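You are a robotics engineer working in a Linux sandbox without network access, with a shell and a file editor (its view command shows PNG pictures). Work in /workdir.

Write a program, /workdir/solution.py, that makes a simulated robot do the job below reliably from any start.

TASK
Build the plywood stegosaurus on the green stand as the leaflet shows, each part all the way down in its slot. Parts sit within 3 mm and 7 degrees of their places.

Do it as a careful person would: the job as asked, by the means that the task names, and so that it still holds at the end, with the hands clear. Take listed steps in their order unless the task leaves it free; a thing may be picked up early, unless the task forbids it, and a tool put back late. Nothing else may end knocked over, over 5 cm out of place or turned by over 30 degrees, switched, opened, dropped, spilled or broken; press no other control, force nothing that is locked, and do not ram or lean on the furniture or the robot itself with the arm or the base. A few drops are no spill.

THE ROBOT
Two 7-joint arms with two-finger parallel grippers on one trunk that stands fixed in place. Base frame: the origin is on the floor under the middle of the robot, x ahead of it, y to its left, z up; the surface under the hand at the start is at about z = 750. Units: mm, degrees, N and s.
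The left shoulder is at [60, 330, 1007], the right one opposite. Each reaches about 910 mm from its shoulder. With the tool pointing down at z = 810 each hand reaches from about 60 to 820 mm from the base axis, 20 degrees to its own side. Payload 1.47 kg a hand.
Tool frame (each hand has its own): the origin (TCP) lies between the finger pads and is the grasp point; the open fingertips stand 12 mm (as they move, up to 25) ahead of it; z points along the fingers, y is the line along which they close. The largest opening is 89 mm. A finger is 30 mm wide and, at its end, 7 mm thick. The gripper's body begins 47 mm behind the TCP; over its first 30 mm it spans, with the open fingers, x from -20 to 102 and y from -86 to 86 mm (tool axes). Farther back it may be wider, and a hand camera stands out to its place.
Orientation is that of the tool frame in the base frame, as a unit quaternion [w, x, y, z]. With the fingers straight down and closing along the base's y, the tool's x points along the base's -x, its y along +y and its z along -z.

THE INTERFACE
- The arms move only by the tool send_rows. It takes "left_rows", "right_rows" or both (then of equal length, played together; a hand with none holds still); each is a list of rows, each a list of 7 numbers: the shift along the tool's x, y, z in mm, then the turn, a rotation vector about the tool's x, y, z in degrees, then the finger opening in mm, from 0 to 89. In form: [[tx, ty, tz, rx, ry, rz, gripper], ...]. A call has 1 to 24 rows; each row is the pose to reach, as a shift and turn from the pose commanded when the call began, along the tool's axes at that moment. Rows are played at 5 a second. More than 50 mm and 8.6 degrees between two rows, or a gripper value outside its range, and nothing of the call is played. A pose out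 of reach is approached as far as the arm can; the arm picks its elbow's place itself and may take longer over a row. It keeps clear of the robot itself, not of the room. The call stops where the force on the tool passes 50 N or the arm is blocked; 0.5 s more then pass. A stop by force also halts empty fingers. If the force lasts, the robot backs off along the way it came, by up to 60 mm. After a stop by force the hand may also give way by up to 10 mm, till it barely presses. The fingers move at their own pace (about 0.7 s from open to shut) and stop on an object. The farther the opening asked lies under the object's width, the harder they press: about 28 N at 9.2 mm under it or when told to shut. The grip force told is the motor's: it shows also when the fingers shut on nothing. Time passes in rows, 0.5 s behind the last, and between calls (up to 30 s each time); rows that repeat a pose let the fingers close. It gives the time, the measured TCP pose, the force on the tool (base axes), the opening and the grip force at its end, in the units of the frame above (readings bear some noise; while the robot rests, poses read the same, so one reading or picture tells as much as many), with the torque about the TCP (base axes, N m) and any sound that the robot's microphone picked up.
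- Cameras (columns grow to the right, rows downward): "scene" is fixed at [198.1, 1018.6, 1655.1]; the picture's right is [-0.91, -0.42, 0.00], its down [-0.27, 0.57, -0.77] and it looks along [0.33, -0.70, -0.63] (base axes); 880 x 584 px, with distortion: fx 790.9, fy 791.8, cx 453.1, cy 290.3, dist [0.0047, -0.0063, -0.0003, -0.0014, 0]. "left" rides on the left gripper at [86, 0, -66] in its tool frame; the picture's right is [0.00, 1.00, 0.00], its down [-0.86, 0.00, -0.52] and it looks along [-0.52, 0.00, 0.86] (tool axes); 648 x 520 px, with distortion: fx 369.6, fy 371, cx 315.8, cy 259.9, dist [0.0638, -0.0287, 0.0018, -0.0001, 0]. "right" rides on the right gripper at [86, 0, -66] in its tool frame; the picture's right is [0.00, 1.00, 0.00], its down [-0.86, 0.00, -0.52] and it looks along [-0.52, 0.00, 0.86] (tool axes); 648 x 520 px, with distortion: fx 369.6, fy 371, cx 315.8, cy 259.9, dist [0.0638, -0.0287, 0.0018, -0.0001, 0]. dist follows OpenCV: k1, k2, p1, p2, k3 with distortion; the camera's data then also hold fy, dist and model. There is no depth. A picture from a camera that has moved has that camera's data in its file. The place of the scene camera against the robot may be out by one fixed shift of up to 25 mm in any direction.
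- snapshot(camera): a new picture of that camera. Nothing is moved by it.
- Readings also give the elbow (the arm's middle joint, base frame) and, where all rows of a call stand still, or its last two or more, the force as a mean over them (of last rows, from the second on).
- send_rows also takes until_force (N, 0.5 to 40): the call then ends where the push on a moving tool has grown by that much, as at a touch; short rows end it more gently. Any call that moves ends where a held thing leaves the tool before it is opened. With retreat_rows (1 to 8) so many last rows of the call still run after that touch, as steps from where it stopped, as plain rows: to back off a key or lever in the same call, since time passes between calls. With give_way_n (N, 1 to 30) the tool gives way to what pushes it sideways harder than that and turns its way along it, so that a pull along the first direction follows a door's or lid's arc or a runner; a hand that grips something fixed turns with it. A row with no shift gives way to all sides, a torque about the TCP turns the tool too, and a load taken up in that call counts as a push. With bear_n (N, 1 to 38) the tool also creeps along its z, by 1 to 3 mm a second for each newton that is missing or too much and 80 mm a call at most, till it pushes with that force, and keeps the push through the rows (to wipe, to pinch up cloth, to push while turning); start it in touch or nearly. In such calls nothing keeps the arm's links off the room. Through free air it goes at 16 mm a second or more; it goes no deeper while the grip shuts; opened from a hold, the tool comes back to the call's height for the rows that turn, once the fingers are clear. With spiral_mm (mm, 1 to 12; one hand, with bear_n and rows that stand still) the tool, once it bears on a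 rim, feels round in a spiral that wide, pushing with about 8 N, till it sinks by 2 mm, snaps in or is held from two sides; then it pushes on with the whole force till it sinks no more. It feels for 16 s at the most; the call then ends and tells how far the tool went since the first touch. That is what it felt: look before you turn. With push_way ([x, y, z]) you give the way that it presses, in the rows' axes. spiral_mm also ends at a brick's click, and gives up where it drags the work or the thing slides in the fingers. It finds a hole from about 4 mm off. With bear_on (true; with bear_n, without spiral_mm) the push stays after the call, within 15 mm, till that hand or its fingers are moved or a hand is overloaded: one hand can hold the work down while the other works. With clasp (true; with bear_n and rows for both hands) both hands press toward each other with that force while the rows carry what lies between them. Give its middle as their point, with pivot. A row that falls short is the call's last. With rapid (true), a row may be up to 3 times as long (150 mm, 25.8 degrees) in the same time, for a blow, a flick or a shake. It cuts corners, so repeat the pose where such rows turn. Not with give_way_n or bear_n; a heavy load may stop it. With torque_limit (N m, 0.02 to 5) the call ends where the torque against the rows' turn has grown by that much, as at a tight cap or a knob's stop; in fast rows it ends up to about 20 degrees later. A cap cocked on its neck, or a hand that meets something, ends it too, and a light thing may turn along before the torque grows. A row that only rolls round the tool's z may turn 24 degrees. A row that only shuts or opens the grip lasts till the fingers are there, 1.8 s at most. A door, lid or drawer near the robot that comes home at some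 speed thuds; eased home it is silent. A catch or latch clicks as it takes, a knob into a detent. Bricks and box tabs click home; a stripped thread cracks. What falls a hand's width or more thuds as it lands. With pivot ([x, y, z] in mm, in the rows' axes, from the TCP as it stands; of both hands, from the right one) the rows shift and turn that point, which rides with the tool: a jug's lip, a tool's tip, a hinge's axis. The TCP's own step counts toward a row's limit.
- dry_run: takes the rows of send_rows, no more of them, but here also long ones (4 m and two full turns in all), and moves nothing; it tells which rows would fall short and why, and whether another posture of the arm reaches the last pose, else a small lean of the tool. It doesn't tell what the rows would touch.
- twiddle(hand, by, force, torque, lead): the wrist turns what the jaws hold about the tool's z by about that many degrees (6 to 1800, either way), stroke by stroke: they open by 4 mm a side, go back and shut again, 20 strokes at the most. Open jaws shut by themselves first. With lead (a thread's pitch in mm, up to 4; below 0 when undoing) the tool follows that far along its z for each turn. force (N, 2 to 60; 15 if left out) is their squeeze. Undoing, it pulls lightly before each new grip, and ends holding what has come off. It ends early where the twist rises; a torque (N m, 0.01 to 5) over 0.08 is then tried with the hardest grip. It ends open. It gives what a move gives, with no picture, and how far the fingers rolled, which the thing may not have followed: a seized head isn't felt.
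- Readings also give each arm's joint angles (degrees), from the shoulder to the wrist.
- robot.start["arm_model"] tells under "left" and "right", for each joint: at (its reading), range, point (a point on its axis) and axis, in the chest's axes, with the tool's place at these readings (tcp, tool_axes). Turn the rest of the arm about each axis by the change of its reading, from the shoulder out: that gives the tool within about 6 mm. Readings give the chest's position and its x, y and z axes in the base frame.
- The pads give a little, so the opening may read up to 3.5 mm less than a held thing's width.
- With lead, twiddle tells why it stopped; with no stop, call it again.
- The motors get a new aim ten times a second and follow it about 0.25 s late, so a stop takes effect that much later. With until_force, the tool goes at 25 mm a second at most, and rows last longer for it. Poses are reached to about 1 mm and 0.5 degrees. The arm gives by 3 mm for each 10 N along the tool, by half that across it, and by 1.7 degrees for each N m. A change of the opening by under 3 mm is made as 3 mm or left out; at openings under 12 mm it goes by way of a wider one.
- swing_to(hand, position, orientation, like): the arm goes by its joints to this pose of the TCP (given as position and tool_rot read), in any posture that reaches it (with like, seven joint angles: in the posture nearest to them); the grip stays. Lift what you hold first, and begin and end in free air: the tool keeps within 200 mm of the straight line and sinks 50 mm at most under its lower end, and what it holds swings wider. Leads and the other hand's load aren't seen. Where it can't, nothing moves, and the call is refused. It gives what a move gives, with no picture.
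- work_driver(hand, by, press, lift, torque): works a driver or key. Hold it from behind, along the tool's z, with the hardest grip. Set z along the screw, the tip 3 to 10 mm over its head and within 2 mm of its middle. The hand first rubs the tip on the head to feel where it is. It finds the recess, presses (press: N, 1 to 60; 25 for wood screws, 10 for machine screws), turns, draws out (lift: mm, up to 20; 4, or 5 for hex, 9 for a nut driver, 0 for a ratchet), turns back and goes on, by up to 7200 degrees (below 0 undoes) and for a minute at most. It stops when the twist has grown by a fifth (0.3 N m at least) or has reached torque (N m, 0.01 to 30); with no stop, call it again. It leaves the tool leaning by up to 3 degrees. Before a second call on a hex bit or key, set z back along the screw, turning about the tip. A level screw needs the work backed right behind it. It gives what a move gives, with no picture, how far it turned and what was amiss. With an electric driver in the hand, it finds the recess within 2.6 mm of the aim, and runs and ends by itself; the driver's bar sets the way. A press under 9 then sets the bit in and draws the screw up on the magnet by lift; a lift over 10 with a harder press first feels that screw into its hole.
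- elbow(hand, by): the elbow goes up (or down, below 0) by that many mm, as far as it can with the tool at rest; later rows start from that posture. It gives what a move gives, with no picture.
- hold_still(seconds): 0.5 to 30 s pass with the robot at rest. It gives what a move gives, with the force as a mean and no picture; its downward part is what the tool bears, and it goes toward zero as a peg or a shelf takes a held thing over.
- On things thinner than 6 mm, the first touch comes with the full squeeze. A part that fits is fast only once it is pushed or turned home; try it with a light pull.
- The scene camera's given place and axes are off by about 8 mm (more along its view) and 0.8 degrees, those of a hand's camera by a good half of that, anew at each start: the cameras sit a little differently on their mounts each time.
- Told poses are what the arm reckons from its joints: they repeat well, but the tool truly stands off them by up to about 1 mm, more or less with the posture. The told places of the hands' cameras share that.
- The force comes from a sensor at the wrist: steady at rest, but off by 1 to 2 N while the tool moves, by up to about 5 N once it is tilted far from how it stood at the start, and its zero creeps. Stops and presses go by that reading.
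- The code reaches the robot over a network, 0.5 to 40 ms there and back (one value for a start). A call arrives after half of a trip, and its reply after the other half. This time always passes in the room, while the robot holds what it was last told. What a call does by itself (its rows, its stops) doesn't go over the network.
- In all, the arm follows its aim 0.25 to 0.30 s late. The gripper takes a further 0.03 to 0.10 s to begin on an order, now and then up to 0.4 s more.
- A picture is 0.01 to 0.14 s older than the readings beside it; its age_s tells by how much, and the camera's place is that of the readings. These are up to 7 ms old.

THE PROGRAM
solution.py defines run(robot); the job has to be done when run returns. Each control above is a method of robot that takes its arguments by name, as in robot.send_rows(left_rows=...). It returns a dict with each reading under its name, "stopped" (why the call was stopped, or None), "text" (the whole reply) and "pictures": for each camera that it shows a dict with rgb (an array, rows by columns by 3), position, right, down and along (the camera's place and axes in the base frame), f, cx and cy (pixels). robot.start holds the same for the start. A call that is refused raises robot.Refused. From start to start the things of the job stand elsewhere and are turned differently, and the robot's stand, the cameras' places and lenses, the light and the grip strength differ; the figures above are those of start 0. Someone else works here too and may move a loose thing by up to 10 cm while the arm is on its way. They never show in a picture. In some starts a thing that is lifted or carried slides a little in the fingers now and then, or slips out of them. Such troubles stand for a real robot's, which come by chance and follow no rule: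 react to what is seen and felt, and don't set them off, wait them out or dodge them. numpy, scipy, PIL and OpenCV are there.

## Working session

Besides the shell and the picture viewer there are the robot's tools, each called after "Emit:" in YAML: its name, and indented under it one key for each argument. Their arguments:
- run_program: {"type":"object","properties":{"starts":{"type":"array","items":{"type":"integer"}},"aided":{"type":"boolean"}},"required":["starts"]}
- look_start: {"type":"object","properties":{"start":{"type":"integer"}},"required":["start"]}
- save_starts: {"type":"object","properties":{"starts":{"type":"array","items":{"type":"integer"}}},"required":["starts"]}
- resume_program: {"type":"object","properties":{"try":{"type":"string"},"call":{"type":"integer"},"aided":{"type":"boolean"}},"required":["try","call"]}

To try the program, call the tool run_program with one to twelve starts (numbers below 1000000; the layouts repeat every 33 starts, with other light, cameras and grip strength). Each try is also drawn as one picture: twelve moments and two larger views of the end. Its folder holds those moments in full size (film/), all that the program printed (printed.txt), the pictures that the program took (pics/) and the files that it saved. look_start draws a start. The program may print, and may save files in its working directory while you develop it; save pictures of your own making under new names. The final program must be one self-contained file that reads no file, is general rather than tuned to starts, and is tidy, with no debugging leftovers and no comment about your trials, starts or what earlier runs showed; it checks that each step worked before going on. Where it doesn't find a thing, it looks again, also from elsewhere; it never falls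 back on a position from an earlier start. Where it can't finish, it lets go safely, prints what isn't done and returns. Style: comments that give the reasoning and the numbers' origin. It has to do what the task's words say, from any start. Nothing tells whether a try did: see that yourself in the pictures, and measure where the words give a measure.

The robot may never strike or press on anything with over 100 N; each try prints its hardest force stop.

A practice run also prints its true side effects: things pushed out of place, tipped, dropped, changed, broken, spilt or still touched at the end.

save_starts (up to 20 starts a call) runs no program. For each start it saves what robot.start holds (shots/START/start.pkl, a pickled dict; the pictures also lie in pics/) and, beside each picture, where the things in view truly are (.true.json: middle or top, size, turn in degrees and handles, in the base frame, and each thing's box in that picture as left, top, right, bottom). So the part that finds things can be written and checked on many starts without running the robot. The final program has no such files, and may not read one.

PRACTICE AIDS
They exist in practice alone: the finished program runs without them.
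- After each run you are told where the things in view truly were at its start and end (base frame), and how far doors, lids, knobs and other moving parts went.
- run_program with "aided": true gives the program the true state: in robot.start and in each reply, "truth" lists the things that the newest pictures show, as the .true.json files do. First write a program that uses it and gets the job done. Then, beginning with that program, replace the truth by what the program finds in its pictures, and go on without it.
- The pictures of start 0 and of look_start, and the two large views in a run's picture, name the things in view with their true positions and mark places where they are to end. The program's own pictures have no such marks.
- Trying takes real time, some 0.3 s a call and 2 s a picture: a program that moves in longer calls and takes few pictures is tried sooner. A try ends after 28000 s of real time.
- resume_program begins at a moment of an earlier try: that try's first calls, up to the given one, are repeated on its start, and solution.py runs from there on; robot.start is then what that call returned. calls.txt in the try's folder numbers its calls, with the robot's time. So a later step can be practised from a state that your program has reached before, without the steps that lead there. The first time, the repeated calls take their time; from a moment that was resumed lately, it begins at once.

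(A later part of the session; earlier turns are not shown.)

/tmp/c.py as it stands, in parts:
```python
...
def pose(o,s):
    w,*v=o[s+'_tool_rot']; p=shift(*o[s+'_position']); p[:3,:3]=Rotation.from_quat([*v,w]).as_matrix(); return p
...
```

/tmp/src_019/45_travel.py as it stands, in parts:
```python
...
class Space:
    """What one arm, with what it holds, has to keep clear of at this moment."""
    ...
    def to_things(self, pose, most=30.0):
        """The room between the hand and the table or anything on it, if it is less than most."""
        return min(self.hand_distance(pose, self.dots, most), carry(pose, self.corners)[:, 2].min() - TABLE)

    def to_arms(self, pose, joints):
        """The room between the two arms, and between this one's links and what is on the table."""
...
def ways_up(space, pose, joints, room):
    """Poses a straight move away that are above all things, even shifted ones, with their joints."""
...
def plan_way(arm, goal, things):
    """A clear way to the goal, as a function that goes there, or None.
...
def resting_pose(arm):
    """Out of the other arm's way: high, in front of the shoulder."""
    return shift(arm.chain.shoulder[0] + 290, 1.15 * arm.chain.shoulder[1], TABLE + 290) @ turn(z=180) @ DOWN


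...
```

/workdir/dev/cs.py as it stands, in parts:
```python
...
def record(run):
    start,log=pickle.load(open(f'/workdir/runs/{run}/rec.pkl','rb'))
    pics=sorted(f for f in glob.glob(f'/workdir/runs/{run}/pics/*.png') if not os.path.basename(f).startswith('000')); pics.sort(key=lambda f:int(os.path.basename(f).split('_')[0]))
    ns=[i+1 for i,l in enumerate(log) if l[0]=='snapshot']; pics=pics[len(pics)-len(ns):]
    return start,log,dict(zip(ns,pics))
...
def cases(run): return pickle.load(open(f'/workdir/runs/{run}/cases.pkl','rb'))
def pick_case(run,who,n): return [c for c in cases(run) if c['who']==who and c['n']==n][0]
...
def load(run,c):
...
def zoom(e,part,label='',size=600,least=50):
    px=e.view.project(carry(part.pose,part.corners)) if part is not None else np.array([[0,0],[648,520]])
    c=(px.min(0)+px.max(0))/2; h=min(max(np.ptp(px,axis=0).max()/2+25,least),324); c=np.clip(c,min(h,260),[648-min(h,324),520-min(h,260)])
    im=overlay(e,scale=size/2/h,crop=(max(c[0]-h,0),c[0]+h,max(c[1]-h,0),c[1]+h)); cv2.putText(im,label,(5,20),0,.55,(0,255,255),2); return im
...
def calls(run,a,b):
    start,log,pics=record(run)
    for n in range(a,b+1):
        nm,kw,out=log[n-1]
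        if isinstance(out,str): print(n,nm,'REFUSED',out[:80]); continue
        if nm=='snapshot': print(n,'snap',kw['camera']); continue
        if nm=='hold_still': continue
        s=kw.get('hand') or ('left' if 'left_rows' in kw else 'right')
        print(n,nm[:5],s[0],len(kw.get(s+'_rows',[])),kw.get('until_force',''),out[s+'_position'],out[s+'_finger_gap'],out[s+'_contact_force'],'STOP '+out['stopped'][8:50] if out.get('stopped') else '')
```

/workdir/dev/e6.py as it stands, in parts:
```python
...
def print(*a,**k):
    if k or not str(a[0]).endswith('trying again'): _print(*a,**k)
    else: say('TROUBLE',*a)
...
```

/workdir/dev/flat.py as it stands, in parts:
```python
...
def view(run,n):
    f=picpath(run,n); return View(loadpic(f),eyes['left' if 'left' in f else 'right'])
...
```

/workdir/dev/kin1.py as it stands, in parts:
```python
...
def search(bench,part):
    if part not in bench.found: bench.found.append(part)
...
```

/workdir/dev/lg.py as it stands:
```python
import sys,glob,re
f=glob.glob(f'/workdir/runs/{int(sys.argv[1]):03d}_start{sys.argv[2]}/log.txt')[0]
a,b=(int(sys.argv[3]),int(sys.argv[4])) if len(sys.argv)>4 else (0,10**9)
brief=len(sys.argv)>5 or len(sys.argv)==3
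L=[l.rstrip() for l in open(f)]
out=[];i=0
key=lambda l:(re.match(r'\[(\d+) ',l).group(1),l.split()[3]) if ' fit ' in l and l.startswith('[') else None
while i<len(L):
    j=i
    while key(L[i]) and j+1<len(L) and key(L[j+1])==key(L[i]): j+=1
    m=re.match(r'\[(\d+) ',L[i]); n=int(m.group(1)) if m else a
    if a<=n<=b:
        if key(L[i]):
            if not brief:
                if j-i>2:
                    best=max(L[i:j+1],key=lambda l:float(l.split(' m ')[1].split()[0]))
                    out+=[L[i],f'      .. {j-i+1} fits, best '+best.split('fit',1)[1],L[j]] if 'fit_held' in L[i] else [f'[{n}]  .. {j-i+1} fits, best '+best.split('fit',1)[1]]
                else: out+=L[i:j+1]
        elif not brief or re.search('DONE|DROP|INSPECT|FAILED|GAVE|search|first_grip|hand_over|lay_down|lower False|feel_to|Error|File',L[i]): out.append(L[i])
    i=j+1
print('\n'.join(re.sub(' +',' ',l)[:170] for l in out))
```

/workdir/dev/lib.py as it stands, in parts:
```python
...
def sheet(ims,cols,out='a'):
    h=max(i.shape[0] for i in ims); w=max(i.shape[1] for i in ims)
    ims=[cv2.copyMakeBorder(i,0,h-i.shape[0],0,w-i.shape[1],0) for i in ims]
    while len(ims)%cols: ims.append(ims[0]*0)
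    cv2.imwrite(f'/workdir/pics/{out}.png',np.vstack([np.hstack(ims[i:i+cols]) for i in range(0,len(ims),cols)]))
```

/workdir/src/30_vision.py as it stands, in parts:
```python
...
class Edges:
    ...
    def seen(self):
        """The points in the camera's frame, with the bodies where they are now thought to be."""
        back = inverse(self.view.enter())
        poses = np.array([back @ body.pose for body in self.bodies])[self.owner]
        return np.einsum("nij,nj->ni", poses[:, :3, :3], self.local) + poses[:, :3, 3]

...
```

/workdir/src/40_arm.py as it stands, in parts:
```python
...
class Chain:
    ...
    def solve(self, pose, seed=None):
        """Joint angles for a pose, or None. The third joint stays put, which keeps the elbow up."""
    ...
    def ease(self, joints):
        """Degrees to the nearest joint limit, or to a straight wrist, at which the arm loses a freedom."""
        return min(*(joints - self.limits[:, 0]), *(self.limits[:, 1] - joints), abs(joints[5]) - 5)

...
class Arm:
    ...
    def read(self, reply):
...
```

Emit:
resume_program:
  try: "020_start12"
  call: 470

```text
start 12: the program ran to its end; ended at 733 s after 81 calls; force stops 0; side effects: dino rib1 is still touched; picture: runs/022_start12/film.png
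truly, at the start (base frame, mm): model stand middle [530.0, -21.0, 760.0], turned 143.0 degrees; hind leg frame middle [711.0, 477.0, 815.0], turned -5.0 degrees; foreleg frame middle [704.0, 397.0, 808.0], turned -5.0 degrees; short rib middle [517.0, 375.0, 787.0], turned -5.0 degrees; small back plate middle [605.0, -240.0, 779.0], turned -105.0 degrees; small back plate middle [632.0, -331.0, 779.0], turned -105.0 degrees; plain rib middle [620.0, 486.0, 790.0], turned -5.0 degrees; long rib middle [708.0, 437.0, 796.0], turned -5.0 degrees; large back plate middle [584.0, -317.0, 784.0], turned -105.0 degrees; large back plate middle [701.0, -266.0, 784.0], turned -105.0 degrees; plain rib middle [700.0, 358.0, 790.0], turned -5.0 degrees; short rib middle [616.0, 446.0, 787.0], turned -5.0 degrees; small back plate middle [653.0, -253.0, 779.0], turned -105.0 degrees; small back plate middle [680.0, -344.0, 779.0], turned -105.0 degrees; wide bone ring middle [521.0, 414.0, 777.0], turned -5.0 degrees; wide bone ring middle [609.0, 366.0, 777.0], turned -5.0 degrees
truly, at the end (base frame, mm): model stand middle [439.0, 32.0, 760.0], turned -87.0 degrees; hind leg frame middle [436.0, 117.0, 817.0], turned 3.0 degrees; foreleg frame middle [443.0, -51.0, 810.0], turned 3.0 degrees; short rib middle [439.0, -23.0, 870.0], turned 2.0 degrees; small back plate middle [605.0, -240.0, 779.0], turned -105.0 degrees; small back plate middle [632.0, -331.0, 779.0], turned -105.0 degrees; plain rib middle [438.0, 61.0, 856.0], turned 3.0 degrees; long rib middle [440.0, 33.0, 853.0], turned 3.0 degrees; large back plate middle [584.0, -317.0, 784.0], turned -105.0 degrees; large back plate middle [701.0, -266.0, 784.0], turned -105.0 degrees; plain rib middle [441.0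, 5.0, 853.0], turned 3.0 degrees; short rib middle [616.0, 445.0, 787.0], turned -5.0 degrees; small back plate middle [653.0, -253.0, 779.0], turned -105.0 degrees; small back plate middle [680.0, -344.0, 779.0], turned -105.0 degrees; wide bone ring middle [520.0, 414.0, 777.0], turned -5.0 degrees; wide bone ring middle [608.0, 365.0, 777.0], turned -5.0 degrees
(0, 0) [-0.7  0.1 17.7]  -> [1.1 0.4 8.3] F[ 0.1  0.3 -0.1] 1.9s 
(0, 0.5) [-0.2  1.3 17.9]  -> [0.6 0.2 7.8] F[ 0.   0.6 -0.1] 2.0s 
(0, -0.5) [-0.5 -0.3 18.3]  -> [ 0.3 -0.8 13.2] F[0.1 0.3 0.4] 1.5s STOP
(0, 1) [ 0.5  1.2 17.4]  -> [-0.6  0.5  7.8] F[ 0.2  0.4 -0.3] 1.9s 
(0, -1) [-0.5 -1.  18.4]  -> [ 0.1 -0.7 13. ] F[0.2 0.5 0.3] 1.6s STOP
(0, 1.5) [-0.4  2.4 17.9]  -> [0.3 1.  7.9] F[ 0.3  0.6 -0.2] 2.0s 
(0, -1.5) [-0.1 -2.2 18.5]  -> [ 0.  -1.3 13. ] F[0.  0.6 0.4] 1.6s STOP
(0, 2) [-0.6  2.2 18.8]  -> [ 0.4  1.9 15.4] F[0.1 0.5 0.3] 1.2s STOP
(0, -2) [-0.5 -2.1 19.1]  -> [ 0.8 -2.  12.9] F[0.1 0.3 0.3] 1.6s STOP
(0, 2.5) [ 0.4  2.5 18.1]  -> [-0.4  2.2 15.8] F[0.1 0.6 0. ] 1.4s STOP
(0, -2.5) [-0.2 -2.5 19.3]  -> [ 0.5 -2.6 13.1] F[0.1 0.5 0.2] 1.6s STOP
(0, 0) [-0.7  0.1 17.6]  -> [ 0.1 -0.1  8.5] F[ 0.3  0.5 -0.2] 1.9s 
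(0.7, 0.3) [ 1.1 -0.2 17.5]  -> [0.7 1.3 8.5] F[ 0.2  0.4 -0.1] 1.9s 
(-0.7, 0.3) [-0.4  0.6 18.5]  -> [-1.4  0.1  7.9] F[ 0.3  0.5 -0.3] 1.9s 
(1.4, 0.3) [ 0.9 -0.4 17.5]  -> [ 1.5  0.4 11.2] F[0.5 0.4 0.3] 1.9s STOP
(-1.4, 0.3) [-1.2  0.8 18.3]  -> [-1.3  0.   8.1] F[0.3 0.6 0. ] 2.0s 
(2, 0.3) [ 2.6 -0.2 18. ]  -> [ 1.6  0.3 10.7] F[ 0.3  0.4 -0.2] 2.1s STOP
(-2, 0.3) [-1.8  0.9 18. ]  -> [-1.9 -0.5 11.5] F[0.3 0.6 0.8] 1.8s STOP
(2.6, 0.3) [ 3.1  0.2 18. ]  -> [ 2.2 -0.3 11.3] F[0.2 0.5 0.3] 1.9s STOP
(-2.6, 0.3) [-2.1 -0.6 18.1]  -> [-2.7  0.5 11.1] F[0.2 0.5 0.6] 2.0s STOP
```

```bash
cd /workdir
python3 dev/lg.py 20 9 437 470; python3 dev/lg.py 20 9 538 626;  python3 -c "
exec(open('/workdir/dev/cs.py').read())
calls('020_start9',575,602)"
```

```text
[437 632s] DROP plain rib [424.6 88.64 937.5 ]
[438 633s] set_in FAILED the plain rib slipped out of the fingers
[438 633s] TROUBLE the plain rib slipped out of the fingers; trying again
[466] .. 4 fits, best seek 5 plain rib [418.2 35.51 772.69 -89.84 -0.08 1.59] m 0.96 n507
[466 674s] search plain rib [ 418.23 35.51 772.71 89.86 0.08 -178.35] n [-0. -0. 1.] mid [417.29 68.19 772.78] cpu 9.4
[466 674s] direct_grip left None cpu 0.0
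[466 674s] direct_grip right None cpu 0.0
[466 674s] first_grip left None cpu 4.2
[466 674s] first_grip right None cpu 4.0
[466 674s] TROUBLE there is no way to grip the plain rib; trying again
[538 808s] fit seek 5 plain rib [ 418.3 35.56 772.74 89.86 0.04 -178.38] m 0.96 n547
[538 808s] fit seek 5 plain rib [418.28 35.56 772.75 -89.87 -0.04 1.58] m 0.96 n547
[538 808s] search plain rib [418.28 35.56 772.75 -89.87 -0.04 1.58] n [ 0. 0. -1.] mid [417.38 68.25 772.82] cpu 8.5
[538 808s] direct_grip left None cpu 0.0
[538 808s] direct_grip right None cpu 0.0
[538 808s] first_grip left None cpu 4.3
[538 808s] first_grip right None cpu 4.4
[538 808s] TROUBLE there is no way to grip the plain rib; trying again
[538 808s] GAVE UP the plain rib can't be got into its place
[538 808s] STEP plain rib
[543 830s] fit check 1 bone rack [-2.6 -1.14 0. 0. 0. 0.09] m 0.93 n1164
[543 830s] fit sight 1 plain rib [ 0.15 0.02 0. -0.06 0. -0.02] m 0.87 n73
[543 830s] sight cpu 1.5
[543 830s] direct_grip left [20.5 0. 35.4] z[ 0. 0. -1.] x[1. 0. 0.] w5 lean 0 cpu 0.3
[553 844s] pick gap 5.1 cpu 0.9
[554 847s] DROP plain rib [438.43 182.5 978.94]
[555 848s] set_in FAILED the plain rib slipped out of the fingers
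[555 848s] TROUBLE the plain rib slipped out of the fingers; trying again
[579] .. 16 fits, best seek 5 plain rib [ 429.7 33.37 785.96 0.03 -1.25 -177.31] m 0.74 n143
[579 878s] search plain rib [ 429.7 33.37 785.96 0.03 -1.25 -177.31] n [ 0.05 -1. 0. ] mid [430.42 33.43 818.65] cpu 15.5
[579 878s] direct_grip left [-20.5 0. 35.4] z[ 0. 0. -1.] x[1. 0. 0.] w5 lean 0 cpu 0.3
[584 898s] fit recheck 1 plain rib [0.17 0.54 0.09 1.14 0.11 0.2 ] m 0.74 n48
[589 904s] pick gap 5.1 cpu 0.2
[594 912s] fit check 1 stand [ 1.33 0.29 -0. -0. -0. -0.08] m 0.88 n167
[624 951s] set_in FAILED the stand can't be found
[624 951s] TROUBLE the stand can't be found; trying again
575 send_ l 1  [511.0, 107.1, 959.6] 88.8 [0.6, -0.3, -0.5] 
576 swing l 0  [350.6, 97.5, 961.0] 88.8 [0.7, -0.3, 0.0] 
577 send_ l 1  [351.7, 96.2, 931.5] 88.8 [0.1, -0.4, -0.2] 
579 snap left
580 send_ l 1  [351.5, 96.8, 962.1] 88.8 [0.5, -0.1, -0.3] 
581 swing l 0  [452.0, 34.5, 957.4] 88.8 [0.2, 0.1, -0.2] 
582 send_ l 2  [450.8, 34.1, 899.0] 88.8 [0.2, -0.2, 0.0] 
584 snap left
585 send_ l 1  [450.6, 34.1, 899.2] 20.0 [0.1, -0.1, -0.3] 
586 send_ l 1 8 [451.3, 36.1, 890.4] 20.0 [0.4, -0.2, -0.5] 
587 send_ l 9 5 [450.4, 34.6, 845.3] 20.0 [0.2, -0.3, -0.3] 
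588 send_ l 1  [451.0, 34.7, 845.2] 5.1 [0.3, 2.3, 0.4] 
589 send_ l 2  [451.1, 34.7, 861.6] 5.1 [0.3, 0.0, -1.3] 
590 send_ l 8  [443.2, 145.7, 965.9] 5.1 [0.3, -0.3, -1.0] 
591 swing r 0  [509.3, 50.9, 987.7] 88.8 [0.2, 0.0, 0.5] 
592 send_ r 1  [508.0, 50.1, 987.6] 88.8 [0.3, 0.4, 0.4] 
594 snap right
595 send_ l 24  [570.0, 369.0, 1080.3] 4.8 [0.2, 0.0, -1.6] 
596 send_ l 1  [573.1, 377.9, 1084.0] 5.1 [0.7, -0.3, -1.4] 
598 snap left
599 swing r 0  [571.4, -231.2, 1086.3] 88.8 [0.3, 0.1, 0.6] 
600 send_ r 1  [571.2, -230.8, 1087.3] 88.8 [0.4, 0.3, 0.5] 
602 snap right
```

```bash
cd /workdir && cat > /tmp/d.py <<'E'
exec(open('/workdir/dev/cs.py').read())
import re
for r in sorted(glob.glob('/workdir/runs/019_*')+glob.glob('/workdir/runs/020_*')):
    run=os.path.basename(r); L=open(r+'/log.txt').read().split('\n'); start,log=pickle.load(open(r+'/rec.pkl','rb'))
    drops={int(l[1:].split()[0]) for l in L if ' DROP ' in l}; seen=set()
    for i,l in enumerate(L):
        if 'slipped' in l:
            n=int(l[1:].split()[0])
            if n-1 in drops or n in seen: continue
            seen.add(n)
            pk=[int(x[1:].split()[0]) for x in L[:i] if re.search(r'\s(pick|hand_over) ',x) and 'FAILED' not in x][-1]
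            nm,kw,out=log[n-1]; s='left' if 'left_rows' in kw or kw.get('hand')=='left' else 'right'
            nxt=[x for x in L[i:] if ' search ' in x][:1]
            print(run,n,l.split('the ')[1][:12],'calls after pick',n-pk,'dt %.1f'%(out['t']-log[pk-1][2]['t']),nm,'from',np.rint(log[pk-1][2][s+'_position']),'at',np.rint(out[s+'_position']),'->',re.sub(' +',' ',nxt[0].split(' n ')[1][:48]) if nxt else '')
E
python3 /tmp/d.py; python3 dev/lg.py 20 10 190 300;  python3 dev/lg.py 20 11 210 290
```

```text
[192 280s] pick gap 5.1 cpu 0.8
[196 287s] set_in FAILED the foreleg slipped out of the fingers
[196 287s] TROUBLE the foreleg slipped out of the fingers; trying again
[220] .. 8 fits, best seek 5 foreleg [651.16 388.3 789.94 -85.23 43.18 -13.28] m 0.89 n604
[220 317s] fit search 5 plain rib [-0.25 0.05 0.01 -1.63 -0. -0.08] m 0.85 n191
[220 317s] search foreleg [651.16 388.3 789.94 -85.23 43.18 -13.28] n [-0.83 0.13 -0.55] mid [660.04 437.99 788.13] cpu 12.1
[220 317s] direct_grip left [-10. 0. 93.] z[ 0.64 0. -0.77] x[0.77 0. 0.64] w5 lean 0 cpu 0.2
[225 335s] fit recheck 1 foreleg [ 0.1 0.1 0.15 0.03 -0.02 -0.15] m 0.78 n73
[230 342s] pick gap 5.1 cpu 0.2
[235 351s] fit check 1 stand [ 0.11 2.14 -0. 0. 0. -0.25] m 0.82 n183
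[235 351s] fit fit_held 1 foreleg [-1.35 -0.09 -2.95 0.05 2.36 -0.03] m 0.80 n117
[241 356s] fit fit_held 2 foreleg [-1.69 -0.14 -0.4 -0.05 0.08 0.08] m 0.83 n119
[243 359s] lower True h 0.3 [ 0.07 -0.47 0.45 -0.22 0.29 0.04] F [0. 0. 0.2] None cpu 0.0
[247 361s] fit fit_held 2 foreleg [ 0.24 -0.02 0. 0. -0.12 0.09] m 0.81 n94
[253 366s] fit set_in 2 foreleg [-0.22 -0.47 0.47 0.1 -0.14 0.23] m 0.86 n124
[253 366s] set_in cpu 2.0
[253 366s] DONE foreleg [-0.22 -0.47 0.47 0.1 -0.14 0.23] [432.46 -52.41 760.47 0.1 -0.14 2.36]
[253 366s] STEP backbone
[257 372s] fit check 0 holder [0. 0. 0. 0. 0. 0.] m 0.00 n0
[274 397s] sight FAILED the holder had to be found anew
[274 397s] TROUBLE the holder had to be found anew; trying again
[276 404s] fit check 0 holder [0. 0. 0. 0. 0. 0.] m 0.00 n0
[293 431s] sight FAILED the holder had to be found anew
[293 431s] TROUBLE the holder had to be found anew; trying again
[295 438s] fit check 0 holder [0. 0. 0. 0. 0. 0.] m 0.00 n0
[212 333s] DROP foreleg [ 481.7 9.32 1001.7 ]
[213 334s] set_in FAILED the foreleg slipped out of the fingers
[213 334s] TROUBLE the foreleg slipped out of the fingers; trying again
[238] .. 8 fits, best seek 5 foreleg [521.7 66.32 765.02 88.96 22.66 -1.59] m 0.89 n721
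[238 366s] search foreleg [521.7 66.32 765.02 88.96 22.66 -1.59] n [ 0.49 -0.03 0.87] mid [519.83 15.86 764.17] cpu 9.1
[238 366s] direct_grip left None cpu 0.0
[238 366s] direct_grip right None cpu 0.0
[238 366s] first_grip left [-27.54 -2.2 -1.95] z[ 0. -1. 0.] x[-0.71 -0. -0.71] w21 lean 0 cpu 1.2
[243 385s] fit recheck 1 foreleg [-0.5 0.21 0. 0.05 -0.08 0.05] m 0.90 n295
[249 392s] pick FAILED the fingers missed the foreleg
[249 392s] TROUBLE the fingers missed the foreleg; trying again
[275] .. 8 fits, best seek 5 foreleg [539.82 52.17 752.61 89.95 0.06 3.12] m 0.98 n577
[275 430s] search foreleg [539.82 52.17 752.61 89.95 0.06 3.12] n [0. 0. 1.] mid [542.57 1.75 752.65] cpu 9.0
[275 430s] direct_grip left None cpu 0.0
[275 430s] direct_grip right None cpu 0.0
[275 430s] first_grip left [ 8.7 -2.2 86.78] z[ 0. -1. 0.] x[-0.5 -0. -0.87] w52 lean 0 cpu 0.8
[280 449s] fit recheck 1 foreleg [-0.38 0.4 -0.07 0.15 0.01 -0.02] m 0.92 n413
[286 455s] pick FAILED the fingers missed the foreleg
[286 455s] TROUBLE the fingers missed the foreleg; trying againTraceback (most recent call last):
  File "/tmp/d.py", line 14, in <module>
    print(run,n,l.split('the ')[1][:12],'calls after pick',n-pk,'dt %.1f'%(out['t']-log[pk-1][2]['t']),nm,'from',np.rint(log[pk-1][2][s+'_position']),'at',np.rint(out[s+'_position']),'->',re.sub(' +',' ',nxt[0].split(' n ')[1][:48]) if nxt else '')
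                                                                                                                                                                                                            ~~~~~~~~~~~~~~~~~~~^^^
IndexError: list index out of range
```

```bash
cd /workdir && sed -i "s/nxt\[0\].split(' n ')\[1\]\[:48\]/nxt[0].split(' n ')[-1][:48]/; s/if ' search ' in x\]/if ' search ' in x and ' fit ' not in x]/" /tmp/d.py && python3 /tmp/d.py; python3 -c "
exec(open('/workdir/dev/cs.py').read())
calls('020_start11',276,286); calls('020_start11',313,323); calls('020_start10',248,276)"; python3 dev/lg.py 20 11 287 365 | grep -E "search|first_grip left"
```

```text
019_start7 174 foreleg slip calls after pick 4 dt 8.2 send_rows from [704. 409. 876.] at [ 553.  213. 1049.] -> [ 0.01 0. -1. ] mid [597.8 178.87 752.42] c
019_start7 646 wide ring sl calls after pick 1 dt 3.2 send_rows from [541. 395. 810.] at [437. 177. 968.] -> [720 975s] search FAILED the wide ring can't b
019_start7 1266 large plate  calls after pick 1 dt 1.4 send_rows from [ 672. -186.  825.] at [ 672. -187.  966.] -> [1342 1765s] search FAILED the large plate can
020_start10 196 foreleg slip calls after pick 4 dt 7.6 send_rows from [714. 386. 877.] at [ 636.  305. 1049.] -> [-0.83 0.13 -0.55] mid [660.04 437.99 788.13] c
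020_start5 224 hind leg sli calls after pick 2 dt 1.8 send_rows from [445.  41. 806.] at [444.  41. 944.] -> [-0. 0. 1.] mid [445.69 46.42 772.57] cpu 9.5
020_start5 713 plain rib sl calls after pick 1 dt 3.6 send_rows from [671. 580. 833.] at [ 546.  248. 1005.] -> [-0. -0. -1.] mid [556.01 289.31 752.61] cpu 7.7
020_start7 194 foreleg slip calls after pick 4 dt 7.4 send_rows from [704. 409. 877.] at [ 637.  352. 1047.] -> [ 0.12 0.83 -0.55] mid [678.87 432.25 810.84] c
020_start7 268 backbone sli calls after pick 1 dt 3.1 send_rows from [696.  84. 848.] at [ 414.   59. 1000.] -> [ 0.39 -0. 0.92] mid [495.17 92.31 761.67] c
276 send_ l 2  [441.3, -59.6, 961.7] 88.4 [-0.1, -0.4, -0.4] 
277 swing l 0  [553.3, -33.7, 957.2] 88.4 [-0.1, -0.3, -0.3] 
278 send_ l 5  [553.8, -34.8, 790.3] 88.4 [-0.1, -0.2, 0.3] 
280 snap left
281 send_ l 1  [553.4, -34.7, 790.3] 66.4 [0.0, -0.1, 0.0] 
282 send_ l 1 8 [553.1, -34.2, 781.6] 66.4 [0.0, -0.1, 0.1] 
283 send_ l 2 5 [553.0, -34.1, 773.1] 66.4 [0.0, -0.3, -0.1] 
284 send_ l 1  [553.4, -34.0, 774.7] 38.4 [2.4, -0.9, 1.8] 
285 send_ l 1  [552.4, -33.8, 773.2] 67.2 [-0.1, -0.2, 0.2] 
286 send_ l 1  [553.5, -34.2, 789.6] 67.2 [-0.2, -0.2, 0.0] 
313 send_ l 2  [465.1, -71.6, 961.5] 88.8 [0.1, -0.2, 0.1] 
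314 swing l 0  [549.5, -14.6, 957.9] 88.8 [0.0, 0.1, -0.1] 
315 send_ l 5  [550.7, -16.1, 789.1] 88.8 [-0.1, 0.2, 0.6] 
317 snap left
318 send_ l 1  [550.5, -15.8, 789.0] 66.8 [0.1, -0.1, 0.5] 
319 send_ l 1 8 [549.6, -15.6, 782.4] 66.8 [0.2, 0.1, 0.3] 
320 send_ l 2 5 [548.8, -15.1, 773.7] 66.8 [0.4, 0.1, 0.2] 
321 send_ l 1  [548.6, -15.8, 774.6] 0.0 [0.2, -0.2, 2.6] 
322 send_ l 1  [548.6, -15.6, 772.8] 66.8 [0.1, 0.0, 0.2] 
323 send_ l 1  [549.1, -15.5, 790.4] 66.8 [0.1, 0.0, 0.0] 
248 send_ l 1  [404.4, -53.2, 875.4] 14.1 [-0.2, 0.0, 0.0] 
249 send_ l 3  [404.3, -52.8, 920.6] 14.1 [0.0, 0.1, 0.2] 
251 snap right
253 snap left
254 send_ r 1  [478.4, -166.1, 962.7] 89.0 [0.1, -2.2, -0.6] 
255 swing r 0  [350.2, -380.1, 1040.0] 89.0 [0.1, 0.0, 0.0] 
256 send_ r 1  [349.5, -379.0, 1040.0] 89.0 [0.1, -0.2, -0.1] 
257 send_ r 1  [350.2, -379.6, 1040.1] 89.0 [0.1, 0.0, -0.1] 
258 swing r 0  [569.1, -227.7, 1084.1] 89.0 [0.7, 0.4, 0.7] 
259 send_ r 1  [568.2, -229.0, 1084.4] 89.0 [0.5, 0.3, 1.2] 
261 snap right
262 swing r 0  [349.4, -379.9, 1040.6] 89.0 [0.9, -0.1, -0.1] 
263 send_ r 1  [350.7, -378.9, 1039.2] 89.0 [0.2, -0.1, 0.0] 
264 swing r 0  [354.6, -297.9, 1063.7] 89.0 [0.5, 0.5, 1.2] 
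265 send_ r 1  [354.6, -297.8, 1064.4] 89.0 [0.4, 0.7, 1.1] 
267 snap right
268 swing r 0  [350.0, -379.8, 1040.6] 89.0 [0.5, -0.4, -0.2] 
269 send_ r 1  [350.0, -379.2, 1039.3] 89.0 [0.6, -0.2, 0.2] 
270 send_ r 1  [349.8, -379.9, 1040.7] 89.0 [0.2, -0.3, -0.2] 
271 swing r 0  [533.4, -267.0, 1037.4] 89.0 [1.4, 2.2, 2.1] 
272 send_ r 1  [533.5, -267.5, 1037.9] 89.0 [1.5, 2.3, 2.0] 
274 snap right
275 swing r 0  [349.9, -379.5, 1040.5] 89.0 [0.6, -0.7, 0.0] 
276 send_ r 1  [350.1, -379.6, 1040.3] 89.0 [0.3, -0.6, 0.3] 
[312 491s] search foreleg [ 522.25 66.96 752.7 -89.97 -0.04 -167.36] n [-0. -0. -1.] mid [533.3 17.69 752.73] cpu 10.0
[312 491s] first_grip left [-8.69 2.2 86.17] z[0. 1. 0.] x[-0.5 -0. 0.87] w52 lean 0 cpu 0.8
[349 548s] search foreleg [ 491.2 86.97 752.49 -89.91 0.03 -156.23] n [ 0. -0. -1.] mid [511.56 40.75 752.57] cpu 9.6
[349 548s] first_grip left [-10.37 2.2 95.59] z[0. 1. 0.] x[-0.5 -0. 0.87] w46 lean 0 cpu 0.9
```

```bash
cd /workdir && cat > /tmp/a.py <<'E'
exec(open('/workdir/dev/cs.py').read())
for run,n,side in (('020_start10',257,'left'),('020_start5',None,None)):
    c=[c for c in cases(run) if c['n']==n][0] if n else cases(run)[-1]
    b,views,A=load(run,c); print(run,c['who'],c['n'])
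    for a in b.arms.values():
        print(a.side,a.pose[:3,3],'z',a.pose[:3,2],'x',a.pose[:3,0],a.joints,'ease %.1f'%a.chain.ease(a.joints),a.gap)
        sp=Space(a,b.obstacles); print('  things %.1f arms %.1f'%(sp.to_things(a.pose),sp.to_arms(a.pose,a.joints)),'solve',a.chain.solve(a.pose,a.joints),'ups',len(list(ways_up(sp,a.pose,a.joints,min(ROOM,sp.to_things(a.pose)-1.5)))),'rest',bool(plan_way(a,resting_pose(a),b.obstacles)))
print(a.chain.limits.T)
calls('020_start5',1136,1160)
E
OMP_NUM_THREADS=1 python3 /tmp/a.py;  python3 dev/lg.py 20 5 920 970; python3 dev/lg.py 20 5 1090 1150
```

```text
020_start10 check 257
left [404.1 -53.  920.5] z [ 0.67  0.02 -0.74] x [0.74 0.03 0.67] [-36.9 -38.7  92.  135.5   3.4  21.7  62.3] ease 16.7 14.1
  things 30.0 arms 50.0 solve [-36.98 -38.65  92.   135.51   3.33  21.8   62.38] ups 0 rest False
right [ 350.2 -379.6 1040.1] z [ 0. -0. -1.] x [1. 0. 0.] [ -9.4 -36.6  -0.1 137.2  -0.2  79.3  -9.6] ease 43.8 89.0
  things 30.0 arms 50.0 solve [ -9.37 -36.76  -0.1  137.31  -0.28  79.29  -9.52] ups 6 rest True
020_start5 seek 1160
left [ 350.1  378.9 1040.6] z [ 0.  0. -1.] x [1. 0. 0.] [ -9.2 -36.7  -0.2 137.1  -0.3  79.5  -9.3] ease 43.9 35.6
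  things 30.0 arms 35.6 solve [ -9.22 -36.63  -0.2  137.1   -0.23  79.51  -9.34] ups 6 rest True
right [343.6 238.7 815.3] z [ 0.71 -0.   -0.71] x [-0. -1. -0.] [  69.1   38.8    7.4   96.3  -65.7   54.  -150. ] ease 25.0 34.9
  things 30.0 arms 35.6 solve [  69.16   38.76    7.4    96.28  -65.68   53.94 -149.93] ups 3 rest True
[[-175. -116. -175.   -3. -175.  -95. -175.]
 [ 175.  118.  175.  181.  175.  178.  175.]]
1136 snap left
1137 swing l 0  [349.8, 379.5, 1039.4] 88.8 [-0.3, 0.0, -0.1] 
1138 send_ l 1  [349.8, 378.6, 1040.7] 88.8 [0.0, -0.1, -0.5] 
1139 send_ l 1  [350.1, 378.9, 1040.6] 35.6 [0.0, 0.1, -0.3] 
1141 snap right
1142 send_ r 20  [359.6, 240.7, 824.1] 4.8 [0.0, -0.5, 0.4] 
1143 send_ r 6 4 [360.7, 239.3, 798.1] 4.8 [0.6, -0.7, 0.2] 
1144 send_ r 1  [360.6, 239.3, 798.1] 34.9 [0.4, -0.7, 0.2] 
1145 send_ r 6  [343.3, 238.5, 814.9] 34.9 [0.6, -0.7, 0.0] 
1146 send_ r 5  [343.6, 238.8, 815.4] 34.9 [0.7, -0.6, 0.1] 
1147 send_ r 5  [343.6, 238.7, 815.3] 34.9 [0.7, -0.7, 0.1] 
1148 send_ r 5  [343.6, 238.7, 815.3] 34.9 [0.7, -0.7, 0.1] 
1149 send_ r 5  [343.6, 238.7, 815.3] 34.9 [0.7, -0.7, 0.1] 
1150 send_ r 5  [343.6, 238.7, 815.3] 34.9 [0.7, -0.6, 0.1] 
1151 send_ r 5  [343.6, 238.7, 815.3] 34.9 [0.7, -0.6, 0.0] 
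1152 send_ r 5  [343.6, 238.7, 815.3] 34.9 [0.6, -0.6, 0.0] 
1153 send_ r 5  [343.6, 238.7, 815.3] 34.9 [0.7, -0.7, 0.1] 
1154 send_ r 5  [343.6, 238.7, 815.3] 34.9 [0.7, -0.7, 0.0] 
1155 send_ r 5  [343.6, 238.7, 815.3] 34.9 [0.5, -0.6, 0.0] 
1156 send_ r 5  [343.6, 238.7, 815.3] 34.9 [0.6, -0.6, 0.1] 
1157 send_ r 5  [343.6, 238.7, 815.3] 34.9 [0.7, -0.6, 0.1] 
1158 send_ r 5  [343.6, 238.7, 815.3] 34.9 [0.6, -0.7, 0.1] 
1159 send_ r 5  [343.6, 238.7, 815.3] 34.9 [0.8, -0.6, 0.1] 
1160 send_ r 5  [343.6, 238.7, 815.3] 34.9 [0.8, -0.7, 0.1] 
[924] .. 8 fits, best seek 5 wide ring [631.9 174.65 789.16 179.59 -0.02 -39.82] m 0.93 n238
[924 1302s] search wide ring [ 631.95 174.61 789.17 -179.6 0.01 140.17] n [ 0.64 0.77 -0.01] mid [632.77 173.78 769.55] cpu 9.4
[924 1302s] direct_grip left None cpu 0.0
[924 1302s] direct_grip right None cpu 0.0
[924 1302s] first_grip left [-4.1 0. 18. ] z[-0. 0. 1.] x[-1. 0. -0.] w5 lean 0 cpu 1.9
[929 1318s] fit recheck 1 wide ring [-0.07 -0.28 -0.3 -0.27 0.1 -0.09] m 0.90 n73
[934 1324s] pick gap 4.8 cpu 0.1
[938 1327s] fit fit_held 1 wide ring [ 0.32 -0.21 -0.43 0.06 -0.02 0.05] m 0.52 n13
 .. 47 fits, best fit_held 1 wide ring [-0.23 -0.17 -3.32 0.04 -2.71 0.03] m 0.58 n11
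[938 1327s] fit fit_held 1 wide ring [ 0.02 -0.02 -0.04 0. -0.14 0. ] m 0.46 n15
[946 1343s] fit fit_held 2 wide ring [0. 0. 0. 0. 0. 0.] m 0.00 n1
 .. 47 fits, best fit_held 2 wide ring [ 0.54 -0. -0.1 -0.01 -4.03 -0. ] m 0.30 n11
[946 1343s] fit fit_held 2 wide ring [ 0.01 0. 0.03 -0. -0.06 -0. ] m 0.25 n8
[951 1350s] fit fit_held 2 wide ring [ 0.17 -0.22 0.07 0.07 0.1 0.05] m 0.28 n16
 .. 47 fits, best fit_held 2 wide ring [ 2.87 -0.02 1.08 0.01 1.04 -0. ] m 0.34 n14
[951 1350s] fit fit_held 2 wide ring [ 0.04 -0.02 0. 0. 0.04 0. ] m 0.34 n15
[956 1364s] hand_over FAILED the right hand missed the wide ring
[956 1364s] TROUBLE the right hand missed the wide ring; trying again
[961 1370s] fit fit_held 1 wide ring [ 2.81 0.05 1.08 -0.02 0.9 -0.01] m 0.41 n18
 .. 47 fits, best fit_held 1 wide ring [ 2.24 0.08 0.68 -0.03 1.88 -0.01] m 0.43 n20
[961 1370s] fit fit_held 1 wide ring [ 0.19 0. 0.1 -0.01 -0.01 0. ] m 0.39 n20
[964 1383s] feel_to short 6.22061001337955 [-0.1 -2. -1.2]
[966 1386s] lay_down cpu 0.7
[966 1386s] hand_over FAILED the wide ring can't be handed over as it is held
[966 1386s] TROUBLE the wide ring can't be handed over as it is held; trying again
Traceback (most recent call last):
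 File "solution.py", line 2319, in run
 try: main(REC)
 ~~~~^^^^^
 File "solution.py", line 2436, in main
 LOUD=True; job(robot)
 ~~~^^^^^^^
 File "solution.py", line 2282, in run
 fit_part(bench, *step)
 ~~~~~~~~^^^^^^^^^^^^^^
 File "solution.py", line 2413, in fit_part
 try: _fp(b,part,sup,seat)
 ~~~^^^^^^^^^^^^^^^^^
 File "solution.py", line 2230, in fit_part
 arm = bench.holder(part) or take(bench, part, support.pose @ seat)
 ~~~~^^^^^^^^^^^^^^^^^^^^^^^^^^^^^^^^^^
 File "solution.py", line 1894, in take
 search(bench, part)
 ~~~~~~^^^^^^^^^^^^^
 File "solution.py", line 2394, in g
 try: out=f(*a,**k)
 ~^^^^^^^^
 File "solution.py", line 1453, in search
 if seek(bench, part, views, spot):
 ~~~~^^^^^^^^^^^^^^^^^^^^^^^^^^
 File "solution.py", line 2367, in seek
 dump_case('seek',views,part=part,spot=spot); return _seek(bench,part,views,spot)
 ~~~~~^^^^^^^^^^^^^^^^^^^^^^^
 File "solution.py", line 1416, in seek
 for cloud in hot_spots(evidence, spot, 230, 5):
 ~~~~~~~~~^^^^^^^^^^^^^^^^^^^^^^^^
 File "solution.py", line 1361, in hot_spots
 clouds, count = ndimage.label(ndimage.binary_dilation(weight > 0, np.ones((3, 3, 3))))
 ~~~~~~~~~~~~~~~~~~~~~~~^^^^^^^^^^^^^^^^^^^^^^^^^^^^^^^^
RuntimeError: structure and input must have same dimensionality
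[1092] .. 8 fits, best seek 5 wide ring [302.31 289.53 789.08 179.84 0. -22.73] m 0.92 n224
[1092 1560s] search wide ring [302.31 289.53 789.08 179.84 0. -22.73] n [-0.39 -0.92 0. ] mid [301.11 290.01 769.48] cpu 8.9
[1092 1560s] direct_grip left None cpu 0.0
[1092 1560s] direct_grip right None cpu 0.0
[1092 1560s] first_grip left [-4.1 0. 18. ] z[-0. 0. 1.] x[1. 0. 0.] w5 lean 0 cpu 1.8
[1097 1576s] fit recheck 1 wide ring [ 0.4 0.4 -0.27 0.1 0.06 0.21] m 0.90 n71
[1102 1582s] pick gap 4.8 cpu 0.1
[1109 1591s] fit fit_held 1 wide ring [-0.5 0.26 -0.29 -0.04 0.14 0.06] m 0.42 n27
 .. 47 fits, best fit_held 1 wide ring [-0.64 0.27 -0.55 -0.04 -4.93 0.07] m 0.50 n20
[1109 1591s] fit fit_held 1 wide ring [ 0. 0.03 -0. -0. 0.02 0.01] m 0.48 n27
[1117 1607s] fit fit_held 2 wide ring [-0.18 0.1 1.82 0.03 -1. 0.05] m 0.50 n39
 .. 47 fits, best fit_held 2 wide ring [-0.03 -0.01 0.04 0.01 0.1 -0. ] m 0.68 n28
[1117 1607s] fit fit_held 2 wide ring [-0.03 -0.01 0.04 0.01 0.1 -0. ] m 0.68 n28
[1122 1615s] fit fit_held 2 wide ring [-0.16 -0.06 -0.08 0.03 0.2 -0. ] m 0.58 n17
[1130 1626s] hand_over right 4.8 cpu 7.5
[1136 1636s] fit fit_held 1 wide ring [ 0.08 0. -0.71 -0. -0.03 0. ] m 0.22 n44
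 .. 47 fits, best fit_held 1 wide ring [0.02 0.02 0.04 0.01 0.14 0.01] m 0.78 n49
[1136 1636s] fit fit_held 1 wide ring [0.02 0.02 0.04 0.01 0.14 0.01] m 0.78 n49
[1136 1636s] set_in FAILED the wide ring has slid too far in the fingers
[1136 1636s] TROUBLE the wide ring has slid too far in the fingers; trying again
[1141 1644s] fit fit_held 1 wide ring [ 0.38 -0. -0.89 0. -0.28 -0. ] m 0.29 n5
 .. 47 fits, best fit_held 1 wide ring [ 0.03 -0. -0.9 -0. 1.39 0. ] m 0.39 n7
[1141 1644s] fit fit_held 1 wide ring [ 0. 0. -0.01 0. -0. -0. ] m 0.16 n4
[1145 1656s] lay_down cpu 0.3
[1145 1656s] hand_over FAILED the wide ring can't be handed over as it is held
[1145 1656s] TROUBLE the wide ring can't be handed over as it is held; trying again
Traceback (most recent call last):
 File "solution.py", line 2319, in run
 try: main(REC)
 ~~~~^^^^^
 File "solution.py", line 2436, in main
 LOUD=True; job(robot)
 ~~~^^^^^^^
 File "solution.py", line 2282, in run
 fit_part(bench, *step)
 ~~~~~~~~^^^^^^^^^^^^^^
 File "solution.py", line 2413, in fit_part
 try: _fp(b,part,sup,seat)
 ~~~^^^^^^^^^^^^^^^^^
 File "solution.py", line 2230, in fit_part
 arm = bench.holder(part) or take(bench, part, support.pose @ seat)
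 ~~~~^^^^^^^^^^^^^^^^^^^^^^^^^^^^^^^^^^
 File "solution.py", line 1894, in take
 search(bench, part)
 ~~~~~~^^^^^^^^^^^^^
 File "solution.py", line 2394, in g
 try: out=f(*a,**k)
 ~^^^^^^^^
 File "solution.py", line 1453, in search
 if seek(bench, part, views, spot):
 ~~~~^^^^^^^^^^^^^^^^^^^^^^^^^^
 File "solution.py", line 2367, in seek
 dump_case('seek',views,part=part,spot=spot); return _seek(bench,part,views,spot)
 ~~~~~^^^^^^^^^^^^^^^^^^^^^^^
 File "solution.py", line 1416, in seek
 for cloud in hot_spots(evidence, spot, 230, 5):
 ~~~~~~~~~^^^^^^^^^^^^^^^^^^^^^^^^
 File "solution.py", line 1361, in hot_spots
 clouds, count = ndimage.label(ndimage.binary_dilation(weight > 0, np.ones((3, 3, 3))))
 ~~~~~~~~~~~~~~~~~~~~~~~^^^^^^^^^^^^^^^^^^^^^^^^^^^^^^^^
RuntimeError: structure and input must have same dimensionality
```

```bash
cd /workdir && python3 - <<'E'
import pickle,glob,re,collections
start,log=pickle.load(open('/workdir/runs/020_start5/rec.pkl','rb'))
for n in (1145,1146): print(log[n-1][2]['text'][-700:],'\n--')
C=collections.Counter()
for r in sorted(glob.glob('/workdir/runs/019_*')+glob.glob('/workdir/runs/020_*')):
    start,log=pickle.load(open(r+'/rec.pkl','rb'))
    for nm,kw,out in log:
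        if isinstance(out,str): C[nm+' REFUSED '+re.sub(r'[-\d.]+','#',out)[:150]]+=1; continue
        for l in out.get('text','').split('\n'):
            if not re.match(r'(t:|left_|right_|chest)',l): C[nm+' '+re.sub(r'[-\d.]+','#',l)[:230]]+=1
for k,v in C.most_common(40): print(v,k)
print(log[5][2].keys())
E
```

```text
les: [-9.2, -36.6, -0.3, 137.1, -0.3, 79.5, -9.3]
left_elbow: [-71.0, 309.0, 1273.0]
right_position: [343.3, 238.5, 814.9]
right_tool_rot: [-0.269, 0.654, -0.653, 0.27]
right_contact_force: [0.6, -0.7, 0.0]
right_wrist_torque: [0.05, 0.07, 0.08]
right_finger_gap: 34.9
right_gripper_force: 0.0
right_joint angles: [69.2, 38.8, 7.4, 96.3, -65.7, 54.0, -150.0]
right_elbow: [132.9, -118.1, 1203.1]
right hand out of reach, approached as far as the arm can: row 3 (row 3: the arm would meet the other arm; short by 16.0 mm and 0.0 degrees)
right joints allow a turn about the tool's z of: [30.0, -20.0]
chest position: [-0.0, -0.1, 1006.9]
chest axes: [[1.0, 0.0, 0.0], [0.0, 1.0, 0.0], [0.0, 0.0, 1.0]] 
--
ngles: [-9.2, -36.6, -0.3, 137.1, -0.3, 79.5, -9.3]
left_elbow: [-71.0, 309.0, 1273.0]
right_position: [343.6, 238.8, 815.4]
right_tool_rot: [0.27, -0.653, 0.654, -0.27]
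right_contact_force: [0.7, -0.6, 0.1]
right_wrist_torque: [0.04, 0.1, 0.08]
right_finger_gap: 34.9
right_gripper_force: 0.0
right_joint angles: [69.1, 38.8, 7.4, 96.3, -65.7, 54.0, -150.0]
right_elbow: [132.9, -118.1, 1203.1]
right hand out of reach, approached as far as the arm can: row 1 (row 1: the arm would meet the other arm; short by 34.0 mm and 0.0 degrees)
right joints allow a turn about the tool's z of: [30.0, -20.0]
chest position: [-0.0, -0.1, 1006.9]
chest axes: [[1.0, 0.0, 0.0], [0.0, 1.0, 0.0], [0.0, 0.0, 1.0]] 
--
3704 send_rows left joints allow a turn about the tool's z of: [#, #]
2545 snapshot taken
2136 send_rows right joints allow a turn about the tool's z of: [#, #]
52 send_rows stopped in row # (right hand): the force on the tool changed by as much as was asked; the commanded pose now lies on the row's line, as far along as the tool got
35 send_rows heard: thud
21 send_rows stopped in row # (left hand): the force on the tool changed by as much as was asked; the commanded pose now lies on the row's line, as far along as the tool got
16 send_rows right hand out of reach, approached as far as the arm can: row # (row #: the arm would meet the other arm; short by # mm and # degrees)
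13 swing_to REFUSED it found no way there; nothing moved
7 send_rows stopped in row # (left hand): the held thing left the tool; the commanded pose is now the measured one
4 send_rows heard: thud, thud
3 send_rows stops so far: #, the hardest at # N
1 send_rows stopped in row # (right hand): the held thing left the tool; the commanded pose is now the measured one
1 send_rows stopped in row # (left hand): the force on the tool passed its limit at # N (the readings are from after the stop); the commanded pose is now the measured one
dict_keys(['stopped', 'text', 't', 'left_position', 'left_tool_rot', 'left_contact_force', 'left_wrist_torque', 'left_finger_gap', 'left_gripper_force', 'left_joint angles', 'left_elbow', 'right_position', 'right_tool_rot', 'right_contact_force', 'right_wrist_torque', 'right_finger_gap', 'right_gripper_force', 'right_joint angles', 'right_elbow', "right joints allow a turn about the tool's z of", 'chest position', 'chest axes', 'pictures'])
```

```bash
cd /workdir && cat > /tmp/a.py <<'E'
exec(open('/workdir/dev/cs.py').read())
run='020_start5'; ims=[]
for n in (938,946,951,1117,1122,1136):
    c=pick_case(run,'fit_held',n); b,views,A=load(run,c); part=A['bodies'][-1]
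    f=Fit(views,A['bodies'],A['scene'],{},(3,))
    for e in f.edges: ims.append(zoom(e,part,f'{n} {e.view.side}',size=380,least=60))
sheet(ims,4)
calls(run,944,957); calls(run,1120,1130)
E
OMP_NUM_THREADS=1 python3 /tmp/a.py
```

```text
944 snap left
946 snap right
947 send_ r 3 8 [562.4, -14.3, 1046.8] 34.9 [0.3, -0.2, 0.1] 
949 snap left
951 snap right
952 send_ r 1  [562.0, -14.0, 1047.0] 19.6 [0.3, -0.2, 0.1] 
953 send_ r 6 5 [564.3, 13.1, 1038.5] 20.0 [0.9, -0.7, 0.4] 
954 send_ r 1  [564.5, 13.1, 1038.7] 19.2 [1.2, -0.2, 0.7] 
955 send_ r 1  [564.3, 13.3, 1038.3] 20.4 [0.7, -0.3, 0.0] 
956 send_ r 5  [554.3, -76.1, 1066.1] 20.0 [0.4, 0.0, 0.2] 
957 swing r 0  [350.0, -380.5, 1040.2] 20.0 [0.0, -0.2, 0.1] 
1120 snap left
1122 snap right
1123 send_ r 1  [579.4, -29.5, 999.3] 20.0 [0.3, -0.5, 0.0] 
1124 send_ r 6 5 [575.9, -1.3, 1007.1] 20.0 [0.4, -0.4, 0.0] 
1125 send_ r 1  [576.1, -1.5, 1007.2] 4.8 [1.4, -0.3, 0.1] 
1126 send_ l 1  [577.7, 60.5, 1003.7] 14.0 [0.3, 2.9, 1.9] 
1127 send_ l 2  [576.5, 75.2, 1006.1] 14.0 [0.3, 3.0, 1.8] 
1128 send_ l 2  [572.1, 154.5, 1018.6] 14.0 [0.3, 3.3, 1.6] 
1129 swing l 0  [350.0, 379.8, 1039.6] 14.0 [0.0, 0.1, -0.5] 
1130 send_ l 1  [350.0, 379.6, 1040.5] 14.0 [-0.1, 0.0, -0.6] 
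```

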